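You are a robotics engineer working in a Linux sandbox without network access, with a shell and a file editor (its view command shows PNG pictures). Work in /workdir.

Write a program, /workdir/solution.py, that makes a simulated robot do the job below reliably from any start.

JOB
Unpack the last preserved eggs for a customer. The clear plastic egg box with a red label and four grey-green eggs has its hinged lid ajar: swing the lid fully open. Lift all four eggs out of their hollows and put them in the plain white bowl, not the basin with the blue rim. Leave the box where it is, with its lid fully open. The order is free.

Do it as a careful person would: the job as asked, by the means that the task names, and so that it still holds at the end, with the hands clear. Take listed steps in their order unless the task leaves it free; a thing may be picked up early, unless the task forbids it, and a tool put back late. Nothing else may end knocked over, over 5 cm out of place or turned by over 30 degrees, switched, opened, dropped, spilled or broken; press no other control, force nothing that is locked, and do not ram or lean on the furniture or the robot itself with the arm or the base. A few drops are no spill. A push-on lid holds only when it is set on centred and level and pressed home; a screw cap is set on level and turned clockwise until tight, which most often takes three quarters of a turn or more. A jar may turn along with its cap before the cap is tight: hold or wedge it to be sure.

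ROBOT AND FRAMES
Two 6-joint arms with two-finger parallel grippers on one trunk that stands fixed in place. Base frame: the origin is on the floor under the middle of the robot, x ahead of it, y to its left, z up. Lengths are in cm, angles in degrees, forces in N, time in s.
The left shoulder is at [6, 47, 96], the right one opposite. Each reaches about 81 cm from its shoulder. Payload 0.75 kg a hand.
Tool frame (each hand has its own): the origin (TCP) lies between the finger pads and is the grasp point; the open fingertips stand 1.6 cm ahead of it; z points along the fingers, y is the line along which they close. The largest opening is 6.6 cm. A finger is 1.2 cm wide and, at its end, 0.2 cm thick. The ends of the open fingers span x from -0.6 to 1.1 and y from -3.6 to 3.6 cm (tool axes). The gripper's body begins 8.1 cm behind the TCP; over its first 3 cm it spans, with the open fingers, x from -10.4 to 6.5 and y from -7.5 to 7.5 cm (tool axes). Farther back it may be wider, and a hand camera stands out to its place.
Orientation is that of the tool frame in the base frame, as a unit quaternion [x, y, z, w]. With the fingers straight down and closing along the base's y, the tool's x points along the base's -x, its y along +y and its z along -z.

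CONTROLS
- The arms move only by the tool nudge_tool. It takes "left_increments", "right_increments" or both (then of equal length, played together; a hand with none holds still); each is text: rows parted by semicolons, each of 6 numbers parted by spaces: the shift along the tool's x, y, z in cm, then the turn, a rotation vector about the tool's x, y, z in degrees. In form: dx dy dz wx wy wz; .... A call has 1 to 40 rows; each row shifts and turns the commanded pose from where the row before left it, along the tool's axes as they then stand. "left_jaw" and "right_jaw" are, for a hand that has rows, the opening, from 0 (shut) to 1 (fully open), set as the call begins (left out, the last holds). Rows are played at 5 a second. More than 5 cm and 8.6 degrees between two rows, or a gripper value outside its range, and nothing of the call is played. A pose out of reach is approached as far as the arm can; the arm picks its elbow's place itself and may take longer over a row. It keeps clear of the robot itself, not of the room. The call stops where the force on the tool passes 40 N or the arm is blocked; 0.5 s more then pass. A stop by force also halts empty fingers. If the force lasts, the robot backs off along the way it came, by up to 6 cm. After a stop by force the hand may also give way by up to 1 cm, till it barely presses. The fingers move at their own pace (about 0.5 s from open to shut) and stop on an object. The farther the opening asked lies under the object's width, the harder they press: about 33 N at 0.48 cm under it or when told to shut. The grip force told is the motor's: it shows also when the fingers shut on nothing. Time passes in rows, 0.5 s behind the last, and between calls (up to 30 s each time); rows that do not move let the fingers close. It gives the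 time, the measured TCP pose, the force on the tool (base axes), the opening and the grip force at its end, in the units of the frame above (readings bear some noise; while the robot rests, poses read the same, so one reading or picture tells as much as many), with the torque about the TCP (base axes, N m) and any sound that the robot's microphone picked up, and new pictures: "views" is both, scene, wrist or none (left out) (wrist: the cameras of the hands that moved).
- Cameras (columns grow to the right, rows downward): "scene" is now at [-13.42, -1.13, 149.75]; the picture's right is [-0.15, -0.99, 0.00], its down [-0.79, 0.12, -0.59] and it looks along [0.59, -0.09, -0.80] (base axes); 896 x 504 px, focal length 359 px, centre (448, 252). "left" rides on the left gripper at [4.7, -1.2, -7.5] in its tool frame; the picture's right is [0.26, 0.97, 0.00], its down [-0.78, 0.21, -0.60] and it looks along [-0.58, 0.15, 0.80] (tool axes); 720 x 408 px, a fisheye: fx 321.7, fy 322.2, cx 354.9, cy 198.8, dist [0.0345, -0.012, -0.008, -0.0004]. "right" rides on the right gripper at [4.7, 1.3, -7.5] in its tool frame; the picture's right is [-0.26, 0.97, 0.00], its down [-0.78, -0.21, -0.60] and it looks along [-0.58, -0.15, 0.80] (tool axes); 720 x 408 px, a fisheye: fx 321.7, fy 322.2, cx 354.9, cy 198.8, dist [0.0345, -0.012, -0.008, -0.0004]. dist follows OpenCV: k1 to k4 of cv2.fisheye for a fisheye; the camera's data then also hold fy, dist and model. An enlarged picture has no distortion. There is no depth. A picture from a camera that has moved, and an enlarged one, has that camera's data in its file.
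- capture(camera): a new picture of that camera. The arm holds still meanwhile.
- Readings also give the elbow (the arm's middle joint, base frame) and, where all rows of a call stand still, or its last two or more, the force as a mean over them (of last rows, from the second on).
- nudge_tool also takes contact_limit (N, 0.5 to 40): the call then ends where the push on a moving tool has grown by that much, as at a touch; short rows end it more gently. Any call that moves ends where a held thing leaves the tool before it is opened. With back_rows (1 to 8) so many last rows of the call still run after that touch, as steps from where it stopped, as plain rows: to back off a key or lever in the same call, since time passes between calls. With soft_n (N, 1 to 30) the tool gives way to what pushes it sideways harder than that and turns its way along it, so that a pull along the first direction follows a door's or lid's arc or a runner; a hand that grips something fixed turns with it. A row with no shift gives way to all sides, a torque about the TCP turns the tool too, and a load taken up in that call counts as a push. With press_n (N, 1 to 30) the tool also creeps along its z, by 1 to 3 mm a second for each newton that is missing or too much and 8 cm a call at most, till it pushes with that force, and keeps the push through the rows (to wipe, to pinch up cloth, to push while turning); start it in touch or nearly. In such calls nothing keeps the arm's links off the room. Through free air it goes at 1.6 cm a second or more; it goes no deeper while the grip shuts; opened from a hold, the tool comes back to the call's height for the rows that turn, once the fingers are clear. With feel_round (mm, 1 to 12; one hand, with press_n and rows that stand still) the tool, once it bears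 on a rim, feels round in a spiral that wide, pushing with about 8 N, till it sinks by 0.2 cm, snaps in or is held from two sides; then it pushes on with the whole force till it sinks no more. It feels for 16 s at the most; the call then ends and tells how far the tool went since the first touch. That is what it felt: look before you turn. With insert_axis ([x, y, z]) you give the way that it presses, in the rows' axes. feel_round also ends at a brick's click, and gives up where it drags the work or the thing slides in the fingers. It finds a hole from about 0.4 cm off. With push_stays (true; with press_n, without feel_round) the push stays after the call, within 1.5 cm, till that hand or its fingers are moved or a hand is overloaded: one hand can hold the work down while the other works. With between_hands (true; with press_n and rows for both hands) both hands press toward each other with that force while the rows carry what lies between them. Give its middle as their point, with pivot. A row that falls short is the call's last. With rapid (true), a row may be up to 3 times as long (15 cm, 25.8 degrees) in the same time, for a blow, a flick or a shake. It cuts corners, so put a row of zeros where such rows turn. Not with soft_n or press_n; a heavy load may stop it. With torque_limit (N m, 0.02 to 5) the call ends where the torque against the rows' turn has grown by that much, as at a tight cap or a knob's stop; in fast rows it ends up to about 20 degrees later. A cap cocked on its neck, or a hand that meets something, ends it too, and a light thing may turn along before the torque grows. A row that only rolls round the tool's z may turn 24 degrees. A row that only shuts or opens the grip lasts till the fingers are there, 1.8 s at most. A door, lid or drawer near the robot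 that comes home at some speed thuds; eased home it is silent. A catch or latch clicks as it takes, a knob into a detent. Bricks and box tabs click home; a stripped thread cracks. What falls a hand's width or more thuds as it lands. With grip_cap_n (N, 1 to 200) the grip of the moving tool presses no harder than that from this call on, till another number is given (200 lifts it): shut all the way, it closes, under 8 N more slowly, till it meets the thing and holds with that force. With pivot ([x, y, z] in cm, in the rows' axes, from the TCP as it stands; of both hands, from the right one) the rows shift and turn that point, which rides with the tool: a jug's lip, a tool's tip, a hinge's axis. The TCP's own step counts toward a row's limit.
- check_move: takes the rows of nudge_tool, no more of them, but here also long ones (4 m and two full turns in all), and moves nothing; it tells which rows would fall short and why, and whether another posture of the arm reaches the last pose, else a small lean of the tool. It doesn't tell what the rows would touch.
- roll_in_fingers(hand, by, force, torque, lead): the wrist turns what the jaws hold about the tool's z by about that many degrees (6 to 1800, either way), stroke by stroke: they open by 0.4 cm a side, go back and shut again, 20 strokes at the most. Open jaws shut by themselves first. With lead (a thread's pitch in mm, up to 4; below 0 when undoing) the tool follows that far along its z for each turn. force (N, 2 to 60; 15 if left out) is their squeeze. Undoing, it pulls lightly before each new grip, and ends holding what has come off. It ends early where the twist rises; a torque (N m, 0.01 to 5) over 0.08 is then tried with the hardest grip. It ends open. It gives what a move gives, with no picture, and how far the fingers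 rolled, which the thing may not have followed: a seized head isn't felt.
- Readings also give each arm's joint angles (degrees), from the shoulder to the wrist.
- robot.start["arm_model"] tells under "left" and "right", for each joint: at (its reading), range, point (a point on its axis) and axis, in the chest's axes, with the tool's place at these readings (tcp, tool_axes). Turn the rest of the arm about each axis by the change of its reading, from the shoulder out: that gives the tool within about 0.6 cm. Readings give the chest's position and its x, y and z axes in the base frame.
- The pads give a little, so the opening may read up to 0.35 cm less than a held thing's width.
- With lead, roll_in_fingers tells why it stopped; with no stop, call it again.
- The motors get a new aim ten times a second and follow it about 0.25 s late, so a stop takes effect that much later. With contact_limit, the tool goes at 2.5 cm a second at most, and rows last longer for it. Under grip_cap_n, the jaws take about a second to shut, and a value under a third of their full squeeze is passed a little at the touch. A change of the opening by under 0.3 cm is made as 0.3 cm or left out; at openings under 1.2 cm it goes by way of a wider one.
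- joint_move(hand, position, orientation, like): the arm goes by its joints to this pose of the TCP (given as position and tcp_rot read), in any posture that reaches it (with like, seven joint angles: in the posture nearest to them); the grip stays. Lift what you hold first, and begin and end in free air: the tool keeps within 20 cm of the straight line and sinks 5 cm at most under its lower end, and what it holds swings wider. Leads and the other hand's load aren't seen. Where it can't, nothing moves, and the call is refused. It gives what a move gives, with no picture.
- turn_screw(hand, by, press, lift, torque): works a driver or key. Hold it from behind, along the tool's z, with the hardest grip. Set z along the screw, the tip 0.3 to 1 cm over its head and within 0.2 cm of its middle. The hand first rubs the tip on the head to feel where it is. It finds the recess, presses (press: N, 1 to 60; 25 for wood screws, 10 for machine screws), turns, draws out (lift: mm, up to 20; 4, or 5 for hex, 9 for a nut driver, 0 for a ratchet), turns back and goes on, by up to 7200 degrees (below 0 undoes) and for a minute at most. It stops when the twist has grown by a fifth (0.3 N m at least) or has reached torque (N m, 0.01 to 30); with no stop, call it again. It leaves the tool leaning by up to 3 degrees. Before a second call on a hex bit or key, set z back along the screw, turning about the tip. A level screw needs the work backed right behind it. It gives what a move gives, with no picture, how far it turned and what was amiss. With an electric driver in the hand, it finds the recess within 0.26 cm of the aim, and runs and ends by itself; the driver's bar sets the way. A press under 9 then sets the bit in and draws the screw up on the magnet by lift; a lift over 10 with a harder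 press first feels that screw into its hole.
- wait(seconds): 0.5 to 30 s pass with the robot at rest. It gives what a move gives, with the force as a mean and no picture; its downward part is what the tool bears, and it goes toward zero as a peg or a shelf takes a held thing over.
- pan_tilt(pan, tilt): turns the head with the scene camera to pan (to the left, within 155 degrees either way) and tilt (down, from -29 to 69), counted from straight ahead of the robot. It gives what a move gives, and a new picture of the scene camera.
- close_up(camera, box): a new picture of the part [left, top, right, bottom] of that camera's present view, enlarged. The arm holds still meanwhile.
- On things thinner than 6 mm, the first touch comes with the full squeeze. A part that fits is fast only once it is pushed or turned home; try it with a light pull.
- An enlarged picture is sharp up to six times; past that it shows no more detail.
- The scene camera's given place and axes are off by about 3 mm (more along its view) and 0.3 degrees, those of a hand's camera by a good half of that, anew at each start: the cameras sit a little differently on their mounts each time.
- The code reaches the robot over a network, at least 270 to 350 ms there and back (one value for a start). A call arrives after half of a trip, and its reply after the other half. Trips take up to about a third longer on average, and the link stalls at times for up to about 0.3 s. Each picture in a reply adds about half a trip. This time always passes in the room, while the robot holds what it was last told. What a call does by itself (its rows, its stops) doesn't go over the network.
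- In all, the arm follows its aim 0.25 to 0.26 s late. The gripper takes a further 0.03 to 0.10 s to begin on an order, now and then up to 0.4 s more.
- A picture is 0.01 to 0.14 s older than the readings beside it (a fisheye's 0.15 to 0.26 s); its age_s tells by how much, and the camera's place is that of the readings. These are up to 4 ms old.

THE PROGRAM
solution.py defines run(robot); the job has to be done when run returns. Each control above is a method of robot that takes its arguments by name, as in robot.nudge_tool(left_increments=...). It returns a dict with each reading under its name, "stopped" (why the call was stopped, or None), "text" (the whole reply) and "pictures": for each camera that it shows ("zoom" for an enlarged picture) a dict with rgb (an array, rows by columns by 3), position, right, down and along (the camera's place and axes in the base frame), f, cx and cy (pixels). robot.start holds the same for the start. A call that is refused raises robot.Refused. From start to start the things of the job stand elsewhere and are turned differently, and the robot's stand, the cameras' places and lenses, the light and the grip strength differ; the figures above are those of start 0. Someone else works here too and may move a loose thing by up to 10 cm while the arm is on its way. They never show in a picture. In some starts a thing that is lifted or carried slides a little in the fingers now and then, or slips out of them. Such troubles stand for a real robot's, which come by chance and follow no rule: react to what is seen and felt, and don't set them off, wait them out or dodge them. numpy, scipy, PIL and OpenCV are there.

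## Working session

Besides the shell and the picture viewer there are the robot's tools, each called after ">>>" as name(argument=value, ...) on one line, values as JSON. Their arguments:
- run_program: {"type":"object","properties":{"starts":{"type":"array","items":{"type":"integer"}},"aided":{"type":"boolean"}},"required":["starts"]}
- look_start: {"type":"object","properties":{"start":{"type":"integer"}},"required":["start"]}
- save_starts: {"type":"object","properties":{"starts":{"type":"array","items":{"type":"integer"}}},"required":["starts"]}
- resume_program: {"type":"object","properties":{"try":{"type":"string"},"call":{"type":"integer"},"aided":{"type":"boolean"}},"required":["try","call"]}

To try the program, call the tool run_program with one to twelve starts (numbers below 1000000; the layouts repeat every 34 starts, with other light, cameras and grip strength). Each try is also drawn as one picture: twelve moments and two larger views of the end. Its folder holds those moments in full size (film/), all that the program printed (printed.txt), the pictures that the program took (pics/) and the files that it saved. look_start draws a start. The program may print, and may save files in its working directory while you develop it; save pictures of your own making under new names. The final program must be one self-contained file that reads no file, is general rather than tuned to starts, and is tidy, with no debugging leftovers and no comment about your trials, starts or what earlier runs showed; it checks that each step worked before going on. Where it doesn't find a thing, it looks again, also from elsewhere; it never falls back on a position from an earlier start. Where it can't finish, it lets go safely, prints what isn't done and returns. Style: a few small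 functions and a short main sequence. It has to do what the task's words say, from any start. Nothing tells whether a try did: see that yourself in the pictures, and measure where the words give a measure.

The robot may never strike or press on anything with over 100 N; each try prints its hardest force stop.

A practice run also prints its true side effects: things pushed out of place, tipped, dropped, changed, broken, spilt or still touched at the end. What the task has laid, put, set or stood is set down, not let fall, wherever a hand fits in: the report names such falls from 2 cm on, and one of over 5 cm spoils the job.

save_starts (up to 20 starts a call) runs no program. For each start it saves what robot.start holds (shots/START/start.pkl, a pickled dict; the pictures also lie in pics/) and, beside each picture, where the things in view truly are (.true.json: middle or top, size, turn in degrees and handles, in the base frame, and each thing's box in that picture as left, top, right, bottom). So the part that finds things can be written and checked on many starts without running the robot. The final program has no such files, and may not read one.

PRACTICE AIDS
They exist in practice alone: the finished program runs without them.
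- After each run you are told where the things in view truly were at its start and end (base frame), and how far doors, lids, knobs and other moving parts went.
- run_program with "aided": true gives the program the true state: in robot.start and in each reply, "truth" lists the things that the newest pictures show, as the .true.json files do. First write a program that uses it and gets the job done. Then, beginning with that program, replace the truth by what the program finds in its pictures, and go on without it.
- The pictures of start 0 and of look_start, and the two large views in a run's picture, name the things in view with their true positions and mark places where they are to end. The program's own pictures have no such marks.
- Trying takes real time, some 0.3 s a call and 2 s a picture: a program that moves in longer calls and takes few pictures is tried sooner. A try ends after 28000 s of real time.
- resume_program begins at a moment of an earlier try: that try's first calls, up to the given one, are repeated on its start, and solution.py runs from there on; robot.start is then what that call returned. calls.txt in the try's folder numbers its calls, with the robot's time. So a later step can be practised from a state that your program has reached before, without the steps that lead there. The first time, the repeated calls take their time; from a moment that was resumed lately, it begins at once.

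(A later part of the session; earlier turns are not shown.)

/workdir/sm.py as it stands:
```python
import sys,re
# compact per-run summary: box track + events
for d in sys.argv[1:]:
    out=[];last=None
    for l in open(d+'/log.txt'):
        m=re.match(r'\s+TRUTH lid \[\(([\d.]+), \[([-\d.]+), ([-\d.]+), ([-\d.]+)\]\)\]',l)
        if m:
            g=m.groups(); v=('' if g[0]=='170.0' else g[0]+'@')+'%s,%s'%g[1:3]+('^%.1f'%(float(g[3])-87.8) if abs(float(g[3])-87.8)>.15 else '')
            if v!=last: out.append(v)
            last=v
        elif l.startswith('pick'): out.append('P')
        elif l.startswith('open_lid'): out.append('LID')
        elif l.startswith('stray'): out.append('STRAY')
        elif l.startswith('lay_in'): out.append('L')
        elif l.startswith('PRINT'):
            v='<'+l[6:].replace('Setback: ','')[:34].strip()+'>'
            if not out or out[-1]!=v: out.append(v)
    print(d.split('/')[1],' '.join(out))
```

```bash
cd /workdir && ls runs/018_start16 runs/018_start16/film | head -40; cat runs/018_start16/printed.txt; tail -3 runs/018_start16/calls.txt | cut -c1-200; cat pk.py; cat st.py
```

```text
runs/018_start16:
calls.txt
dbg0.jpg
dbg1.jpg
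dbg2.jpg
film
film.png
log.txt
pics
printed.txt
solution.py

runs/018_start16/film:
00_0s.png
01_28s.png
02_58s.png
03_89s.png
04_132s.png
05_174s.png
06_250s.png
07_330s.png
08_404s.png
09_449s.png
10_512s.png
11_520s.png
Setback: dropped
Setback: dropped
Setback: stopped in row 4 (left hand): the force on the tool passed its limit at 40 N (the readings are from after the stop); the commanded pose is now the measured one
Setback: dropped
279 516.3 s pan_tilt
280 518.0 s pan_tilt
281 519.8 s close_up
import sys,re
import numpy as np
A=lambda s:np.array([float(x) for x in s.replace(',',' ').split()])
for d in sys.argv[1:]:
    print('==',d); on=False; row=''; piv=None
    for l in open(d+'/log.txt'):
        m=re.match(r'\s+TRUTH lid \[\(([\d.]+), \[(.*?)\]',l)
        if m:
            p=A(m.group(2))
            if on: row+=' box%s'%(p-piv).round(1)
            piv=p
        elif l.startswith('pick'):
            on=True; row='%d,%d'%tuple(A(re.search(r'\[(.*?)\]',l).group(1))[:2].round(0)); pos=[]; n=0
        elif on:
            if 'grasp' in l: row+=' %s'%(l.split()[1][0])
            elif 'in tool' in l:
                v=A(re.search(r'\[(.*?)\]',l).group(1))
                if v[2]<3: row+=' (%.1f %.1f %.1f)F%d'%(*v,F[2])
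            elif l.startswith('  #'):
                F=A(re.findall(r'\[(.*?)\]',l)[1]); w=l.split(' w ')[1].split(); pos.append(A(re.findall(r'\[(.*?)\]',l)[0]))
                if float(w[1])>3: row+=' w%s'%w[0]
            elif 'seat' in l: row+=' seat%s lift%s'%(A(re.search(r'\[(.*?)\]',l).group(1)).round(1),(pos[-1]-pos[-2]).round(1))
            elif not l.startswith(' '):
                print(re.sub(r' +',' ',row).replace('[ ','[').replace(' ]',']').replace('0.','.'),l[6:40].strip() if l.startswith('PRINT') else ''); on=False
import sys,re
import numpy as np
A=lambda s:np.array([float(x) for x in s.replace(',',' ').split()])
# per egg: grip depth at pick, seat after lift | seat at hand-over, seat over the bowl | true drop at release
for d in sys.argv[1:]:
    L=open(d+'/log.txt').read().split('\n'); row=''; seen=None; ph=''; T=None; rel=None; prev=[]
    for l in L:
        if re.match(r'(pick|hand_over|lay_in_bowl|eggs_in_bowl)',l): ph=l.split()[0]; row+=' |' if ph=='pick' else ''
        m=re.search(r'in tool \[(.*?)\]',l)
        if m: seen=A(m.group(1))
        m=re.search(r'seat (\w)\w+ \[(.*?)\]',l)
        if m:
            v=A(m.group(2)); row+=' %s%.1f'%(m.group(1),v[2])+('(!%.1f)'%np.linalg.norm(v-seen) if np.linalg.norm(v-seen)>.45 else ''); seen=v
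        if 'TRUTH' in l:
            E=[A(x) for x in re.findall(r'\[([-\d., ]+)\]',l.split('eggs')[1])]
        m=re.match(r'  #\d+ \d+s r \[(.*?)\] F \[(.*?)\] w (\S+) (\S+)',l)
        if m and ph=='lay_in_bowl' and float(m.group(4))>3: Fz=A(m.group(2))[2]; z=A(m.group(1))[2]
        m=re.match(r'    bowl #\d+ \[(.*?)\] (\S+)',l)
        if m and ph=='lay_in_bowl': bz=A(m.group(1))[2]; bm=m.group(2)
        m=re.match(r'    spot \[(.*?)\]',l)
        if m: sp=A(m.group(1))
        if l.startswith('  -> lay_in'): row+=' h%.1f F%d m%s'%(z-seen[2]-bz-sp[2],Fz,bm[1:])
    print(d[-7:],row)
```

```bash
cd /workdir && python pk.py runs/016_* runs/017_* 2>&1 | cut -c1-200 | head -70
```

```text
== runs/016_start16
52,7 l (.2 .0 2.6)F0 (.3 -.0 2.0)F-1 (.3 -.0 1.4)F1 (.2 .1 1.5)F2 w4.47 w4.47 box[.1 -.1 .] seat[.5 -.1 1.2] lift[-.2 .2 4.5] 
47,12 l (.2 -.3 2.5)F6 (.3 -.2 2.1)F6 (.5 -.2 1.2)F6 w4.41 w4.41 box[-.1 .1 .] seat[.4 -.2 1.2] lift[-.3 .3 4.4] 
46,6 l (.3 -.2 2.3)F7 (.2 -.3 2.2)F4 (.4 -.2 1.2)F2 w4.41 w4.41 box[. .3 .] seat[.4 -.2 1.2] lift[. .2 5.2] 
47,1 l (.0 .0 2.8)F-1 (.6 -.1 1.9)F1 (.7 -.0 1.4)F6 (.6 .0 1.4)F12 w4.41 w4.41 box[.1 .3 -.1] seat[.8 -.1 1.] lift[-.3 .4 4.3] 
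== runs/016_start17
46,11 l (.4 -.1 2.7)F5 (.4 -.1 2.1)F6 (.3 -.1 1.2)F6 (.3 -.0 1.0)F5 w4.4 w4.4 box[-.2 . .] seat[.3 . 1.] lift[-.3 .2 4.4] 
41,17 l (.2 -.0 2.7)F6 (.4 .0 1.9)F6 (.3 -.1 1.3)F6 (.4 -.1 1.0)F8 w4.4 w4.4 box[. . .] seat[.4 -. 1.1] lift[-.4 .3 4.6] 
40,11 l (.4 -.0 2.7)F5 (.3 -.1 2.0)F6 (.4 -.1 1.2)F6 (.4 -.0 1.1)F8 w4.4 w4.38 box[-.2 . .] seat[.4 -. 1.] lift[-.5 .2 4.4] 
41,6 l (.4 -.1 2.6)F6 (.4 -.1 1.9)F5 (.4 -.1 1.3)F6 (.4 -.1 1.1)F12 w4.4 w4.38 box[.1 -.1 -.1] seat[.4 . 1.1] lift[-.3 .2 4.3] 
== runs/016_start18
52,12 l (-.1 .3 2.3)F0 (.0 .3 1.9)F-1 (.3 .3 1.4)F1 (.5 .3 1.2)F7 w4.53 w4.53 box[. .5 .] seat[.5 .3 1.1] lift[-. .4 4.8] 
46,18 l (.3 .3 2.5)F7 (.3 .3 2.1)F6 (.3 .3 1.3)F7 (.3 .3 1.1)F6 w4.4 w4.4 box[-.1 .1 .] seat[.2 .3 .9] lift[-.3 .2 4.8] 
46,12 l (.3 .2 2.4)F7 (.2 .2 2.1)F7 (.3 .3 1.2)F4 w4.47 w4.47 box[-.1 . .] seat[.3 .3 1.1] lift[-.3 .2 4.2] 
46,7 l (.2 .2 2.7)F6 (.3 .3 1.6)F2 (.3 .3 1.2)F2 (.3 .4 1.2)F3 w4.45 w4.45 box[.2 . -.1] seat[.3 .3 1.2] lift[-.1 .1 5.5] 
== runs/016_start19
46,17 l (.3 .0 2.5)F4 (.4 .1 2.0)F6 (.3 .1 1.3)F6 (.3 .1 .9)F7 w4.44 w4.41 box[-.6 .6 .] seat[.3 .2 .8] lift[-.3 .2 4.6] 
40,22 l (.4 .2 2.7)F6 (.4 .2 2.0)F6 (.2 .2 1.1)F5 w4.38 w4.38 box[-.1 . .] seat[.2 .2 1.2] lift[-.3 .2 5.1] 
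40,17 l (.3 .3 2.6)F6 (.3 .2 2.1)F6 (.4 .3 1.1)F6 w4.38 w4.38 box[. . .] seat[.3 .2 1.1] lift[-.2 .2 4.8] 
40,11 l (.6 .2 2.5)F6 (.4 .2 1.9)F6 (.2 .3 1.3)F6 (.2 .3 1.1)F11 w4.38 w4.38 box[-.2 . -.1] seat[.2 .3 1.2] lift[-.2 .3 4.2] 
== runs/016_start20
52,6 l (.5 .0 2.8)F1 (.6 .2 2.2)F4 (.3 .1 1.2)F5 (.3 .0 1.1)F6 w4.4 w4.4 box[. . .] seat[.4 -. 1.] lift[-.2 .3 5.1] 
46,12 l (.2 .0 2.7)F6 (.4 -.0 2.1)F6 (.3 -.0 1.2)F6 (.3 -.0 .9)F5 w4.38 w4.38 box[. .1 .] seat[.3 -. .9] lift[-.1 .2 4.9] 
46,6 l (.3 -.0 2.5)F5 (.3 -.0 2.1)F5 (.4 .1 1.3)F5 (.3 -.0 .8)F8 w4.4 w4.4 box[. .2 .] seat[.2 -. .9] lift[-.3 .5 5.] 
46,1 l (.4 -.0 2.2)F0 (.4 .2 2.2)F-2 (.5 .1 1.6)F5 (.1 .2 1.4)F9 w4.4 w4.4 box[.1 .1 -.1] seat[.4 .1 .9] lift[-.1 .3 4.8] 
== runs/016_start21
51,11 l (.4 .3 2.9)F3 (.3 -.0 2.0)F5 (.4 .0 1.3)F5 (.5 .0 1.1)F5 w4.46 w4.46 box[. . .] seat[.4 -. 1.] lift[-.3 .4 4.4] 
46,17 l (.4 .0 2.6)F6 (.3 -.0 2.1)F6 (.3 -.0 1.2)F7 (.3 -.0 1.2)F13 w4.54 w4.54 box[-.2 . .] seat[.3 -. 1.1] lift[-.3 .2 4.3] 
45,11 l (.3 -.2 2.6)F6 (.3 -.1 2.2)F6 (.3 -.0 1.5)F6 (.4 .0 1.1)F8 w4.5 w4.5 box[. -.1 .] seat[.4 . 1.2] lift[-.3 .2 4.2] 
46,6 l (.6 .2 2.9)F3 (.3 -.0 1.3)F8 (.3 -.0 1.2)F10 (.3 -.0 1.3)F12 w4.46 w4.46 box[.1 . -.1] seat[.4 . 1.2] lift[-.7 .7 4.4] 
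== runs/016_start22
42,11 l (.4 .0 2.6)F6 (.1 .0 2.2)F6 (.3 .1 1.2)F5 (.2 .1 1.0)F7 w4.45 w4.43 box[-.1 . .] seat[.3 .1 1.] lift[-.3 .2 4.5] 
36,16 l (.3 .1 2.8)F6 (.3 .1 1.8)F5 (.3 .0 1.3)F6 (.3 .0 1.0)F6 w4.45 w4.45 box[-.1 . .] seat[.3 .1 1.] lift[-.3 .1 5.1] 
36,11 l (.3 .2 2.5)F5 (.2 .1 2.1)F6 (.4 .2 1.2)F6 (.4 .1 1.0)F6 w4.43 w4.43 box[.1 -.1 .] seat[.4 .1 .9] lift[-.3 .1 4.9] 
36,5 l (.2 .1 2.7)F6 (.2 .0 1.8)F6 (.2 .0 1.2)F4 w4.43 w4.43 box[.1 . -.1] seat[.2 .2 1.2] lift[-.2 .1 4.5] 
== runs/016_start23
46,11 l (.3 .1 2.7)F6 (.3 .1 2.0)F6 (.4 .1 1.1)F6 w4.39 w4.39 box[. . .] seat[.3 .2 1.2] lift[-.1 .2 4.8] 
40,17 l (.4 .2 2.7)F5 (.3 .2 1.9)F6 (.2 .2 1.4)F6 (.3 .2 1.0)F6 w4.39 w4.39 box[. .1 .] seat[.3 .2 .9] lift[-.2 .3 5.] 
40,11 l (.2 .2 2.6)F5 (.4 .2 2.0)F6 (.4 .2 1.3)F5 (.3 .2 1.1)F6 w4.39 w4.39 box[. . .] seat[.3 .2 1.] lift[-.1 .2 4.7] 
41,6 l (.3 .1 2.4)F4 (.3 .1 2.0)F3 (.4 .3 1.4)F6 (.4 .2 1.0)F12 w4.37 w4.37 box[.1 . -.1] seat[.4 .2 .9] lift[-.2 .3 4.6] 
== runs/017_start1026
51,6 l (.1 .0 2.5)F-1 (.4 .0 1.9)F-1 (.7 .0 1.7)F4 (.3 .0 1.1)F9 w4.43 w4.43 seat[.4 -.1 .7] lift[-.3 .3 4.2] 
46,12 l (.1 -.1 2.5)F5 (.3 -.2 2.0)F3 (.3 -.0 1.4)F6 (.2 -.2 .9)F7 w4.43 w4.39 seat[.2 -.1 .8] lift[-.2 .2 4.4] 
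46,6 l (.3 -.1 2.7)F6 (.2 -.1 2.1)F6 (.3 -.1 1.1)F6 w4.39 w4.39 seat[.3 -.1 1.1] lift[-.1 .1 5.7] 
46,1 l (.3 -.1 2.5)F1 (.2 -.1 1.7)F-1 (.2 .0 1.6)F1 (.5 .0 1.1)F5 w4.43 w4.43 seat[.5 -.1 .9] lift[.1 .4 4.6] 
== runs/017_start1027
52,17 l (.2 -.0 2.0)F2 (.1 -.0 2.5)F-6 (.2 .0 2.6)F-3 (.5 .1 2.2)F4 (.5 -.0 1.6)F4 w4.41 w4.41 seat[.5 -.1 1.6] lift[-.3 .2 5.7] 
== runs/017_start1029
41,6 l (.3 .1 2.7)F7 (.4 -.0 1.8)F6 (.4 .0 1.5)F11 (.4 .0 1.5)F17 w4.39 w4.39 w4.37 seat[.4 .1 1.4] lift[-.8 .5 3.6] 
35,12 l (.3 .1 2.6)F7 (.3 .0 2.0)F6 (.3 .1 1.5)F13 (.3 .1 1.5)F19 w4.39 w4.39 seat[.3 .1 1.5] lift[-.4 .6 4.] 
35,6 l (.4 .1 2.6)F7 (.3 -.0 1.9)F5 (.3 .1 1.5)F7 (.3 .1 1.5)F18 w4.39 w4.37 seat[.3 .1 1.5] lift[-.3 .4 3.9] 
35,1 l (.4 .1 2.6)F6 (.4 .1 2.0)F7 (.5 .0 1.3)F14 (.4 .1 1.6)F17 w4.39 w4.39 seat[.4 .1 1.6] lift[-.3 .5 4.1] 
== runs/017_start1030
51,17 l (.3 -.0 2.4)F5 (.4 .0 2.2)F6 (.4 .0 1.4)F5 (.4 -.1 1.0)F13 w4.41 w4.41 w4.41 seat[.3 .1 1.1] lift[-.7 .2 4.3] 
45,22 l (.4 .0 2.7)F6 (.4 -.0 1.8)F6 (.4 .0 1.3)F5 (.3 .1 1.2)F13 w4.41 w4.41 seat[.3 .1 1.2] lift[-.5 .1 4.5] 
45,17 l (.4 -.1 2.5)F6 (.4 -.0 2.2)F6 (.3 .1 1.2)F6 w4.45 w4.45 seat[.3 . 1.1] lift[-.4 .2 4.5] 
45,12 l (.4 .0 2.3)F5 (.3 .1 2.1)F5 (.2 .1 1.5)F5 (.2 .2 1.4)F13 w4.45 w4.45 seat[.2 .1 1.3] lift[-.3 .2 4.4] 
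== runs/017_start1033
47,7 l (.3 -.0 2.5)F6 (.2 .0 2.2)F6 (.2 -.1 1.2)F5 w4.4 w4.42 seat[.2 -.1 1.2] lift[. .2 5.] 
41,12 l (.3 -.1 2.7)F5 (.3 -.0 1.9)F6 (.3 -.0 1.3)F7 (.3 -.1 1.1)F9 w4.4 w4.4 seat[.3 -. 1.1] lift[-.2 .4 4.3] 
41,7 l (.5 -.1 2.6)F8 (.4 -.1 1.9)F5 (.4 -.1 1.3)F6 (.3 -.1 .9)F6 w4.42 w4.42 seat[.3 -.1 .9] lift[-.2 .2 4.5] 
41,2 l (.3 -.2 2.3)F4 (.2 -.2 1.8)F2 (.2 -.1 1.3)F0 (.2 -.1 1.4)F3 w4.4 w4.4 seat[.2 . 1.4] lift[-.1 .3 4.9] 
== runs/017_start1046
46,12 l (.3 .0 2.4)F6 (.4 -.0 2.0)F6 (.4 -.0 1.3)F8 (.4 -.0 1.1)F9 w4.39 w4.39 seat[.3 -. 1.] lift[-.3 .1 4.5] 
41,17 l (.2 -.2 2.6)F6 (.3 -.1 2.1)F4 (.4 -.0 1.6)F11 (.5 -.0 1.4)F19 w4.39 w4.39 seat[.5 -. 1.5] lift[-.5 .4 4.1] 
41,12 l (.3 .0 2.7)F6 (.4 -.0 1.8)F6 (.4 -.0 1.5)F8 (.4 -.0 1.4)F16 w4.39 w4.39 seat[.4 -. 1.4] lift[-.3 .2 3.8] 
41,6 l (.3 -.1 2.4)F6 (.2 -.1 2.0)F5 (.4 -.0 1.5)F7 (.3 -.0 1.5)F17 w4.41 w4.39 seat[.4 -. 1.6] lift[-.3 .2 3.9] 
== runs/017_start1047
46,12 l (.4 .2 1.8)F4 (.3 .2 1.5)F1 (.4 .1 1.2)F2 w4.39 w4.39 seat[.3 .2 1.3] lift[-. .2 6.2] 
41,17 l (.4 .3 2.6)F6 (.4 .2 2.0)F6 (.3 .2 1.3)F8 (.3 .2 1.4)F11 w4.45 w4.45 seat[.3 .2 1.3] lift[-.4 .4 4.5] 
```

```bash
cd /workdir && python sm.py runs/014_* runs/015_* runs/016_* | cut -c1-220; for d in runs/017_*; do echo $d $(grep -A1 -E "^    box #" $d/log.txt | grep -E "^    box" | awk 'NR%3==0' | sed -E 's/.*\[//; s/\]//' | awk '{printf "%.1f,%.1f@%.0f/%s ", $1,$2,$4,$5}'); done | cut -c1-260
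```

```text
014_start10 LID P L <the egg box is not to be seen> P L <the egg box is not to be seen> <Not done: only 2 of the 4 eggs are>
014_start11 LID P L P L P <the right hand does not see the eg> L P <the right hand does not see the eg> L
014_start12 LID P L P L P L P L
014_start13 LID P L P <the fingers did not get round the> P <the fingers did not get round the> P <the fingers did not get round the> P L P L P L
014_start14 LID P L P L P L P L
014_start15 LID P L P <stopped in row 1 (left hand): the> P L P L P <stopped in row 4 (left hand): the> P <stopped in row 6 (left hand): the> P L
014_start8 LID P <the fingers did not get round the> P L P L P <the egg has slipped from the left> P L P L
014_start9 LID P <the fingers did not get round the> P L P <the fingers did not get round the> P L P L P L
015_start10 23.6@54.9,21.9 LID <4.7 1.0> 164.3@55.1,21.8 P 54.9,21.9 P 54.7,22.0 P 54.6,22.0 P 54.5,22.1 <4.55 1.0> 54.4,21.8 P 54.1,21.9 P 54.1,22.0 54.0,22.0 P 53.9,22.1 P <the fingers did not get round the> <4.85 1.0>
015_start13 23.6@49.9,11.9 LID <4.7 1.0> 49.7,11.9 P P 49.7,11.8 P 49.8,11.8 P 49.9,11.7 <4.55 1.0> 49.6,12.1 P 49.7,12.1 49.7,12.3 P 49.7,12.4 49.6,12.5 P P 49.7,12.5 <4.85 1.0> 49.7,12.7 P P P 49.7,12.9 P 49.6,12.8
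015_start15 23.6@49.9,16.9 LID <4.7 1.0> 49.7,16.9 P P 49.6,16.9 P 49.5,16.9 P 49.8,16.7 <4.55 1.0> P 49.7,16.7 P 49.6,16.8 P 49.5,16.8 P <4.85 1.0> P 49.5,16.7 P P P 49.5,16.8
016_start16 23.6@54.9,11.9 LID 54.8,11.9 P 54.9,11.8 L P 54.8,11.9 L P 54.8,12.2 L P 54.9,12.5 L
016_start17 23.6@49.9,16.9 LID 49.8,16.9 P 49.6,16.9 L P L P 49.4,16.9 L P 49.5,16.8 L
016_start18 23.6@54.9,16.9 LID 54.8,16.9 P 54.8,17.4 L P 54.7,17.5 L P 54.6,17.5 L P 54.8,17.5 L
016_start19 23.6@49.9,21.9 LID 49.8,21.9 P 49.2,22.5 L P 49.1,22.5 L P L P 48.9,22.5 L
016_start20 23.6@54.9,11.9 LID 54.8,11.9 P L P 54.8,12.0 L P 54.8,12.2 L P 54.9,12.3 L
016_start21 23.6@54.9,16.9 LID 54.9,16.9 P L P 54.7,16.9 L P 54.7,16.8 L P 54.8,16.8 L
016_start22 23.6@44.9,16.9 LID 44.8,16.9 P 44.7,16.9 L P 44.6,16.9 L P 44.7,16.8 L P 44.8,16.8 L
016_start23 23.6@49.9,16.9 LID 49.7,16.9 P L P 49.7,17.0 L P L P 49.8,17.0 L
runs/017_start1026 54.8,11.7@23/0.64 55.0,11.3@21/0.46 54.9,11.6@22/0.48 54.9,11.5@22/0.48 54.9,11.6@22/0.48 55.2,11.6@20/0.48
runs/017_start1027 55.6,22.0@23/0.68 55.6,20.6@19/0.43
runs/017_start1029 44.6,11.7@24/0.65 44.9,11.4@27/0.52 44.6,11.4@27/0.53 44.4,11.4@28/0.53 44.5,11.4@27/0.53 44.7,11.6@24/0.51
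runs/017_start1030 54.5,22.3@24/0.63 58.2,20.4@0/0.42 54.2,20.2@19/0.41 54.3,20.2@18/0.42 54.2,20.2@19/0.42 54.5,20.0@13/0.42
runs/017_start1033 50.2,12.2@24/0.68 50.1,11.9@26/0.48 50.1,11.9@26/0.50 50.1,12.1@25/0.50 50.1,12.1@25/0.50 50.2,11.9@25/0.50
runs/017_start1046 50.0,17.2@24/0.73 53.0,16.7@0/0.47 49.7,17.0@24/0.45 51.1,16.2@15/0.45 49.5,16.9@24/0.47 50.8,15.7@16/0.46
runs/017_start1047 49.7,17.3@24/0.70 49.8,17.1@24/0.48 49.7,17.4@23/0.49 49.3,18.1@24/0.47 49.1,18.0@24/0.48 49.6,17.0@24/0.45
runs/017_start1049 50.2,12.2@24/0.70 50.0,12.1@25/0.49 50.2,12.3@25/0.50 49.4,12.5@25/0.49 49.3,12.8@25/0.49 49.6,12.6@23/0.48
```

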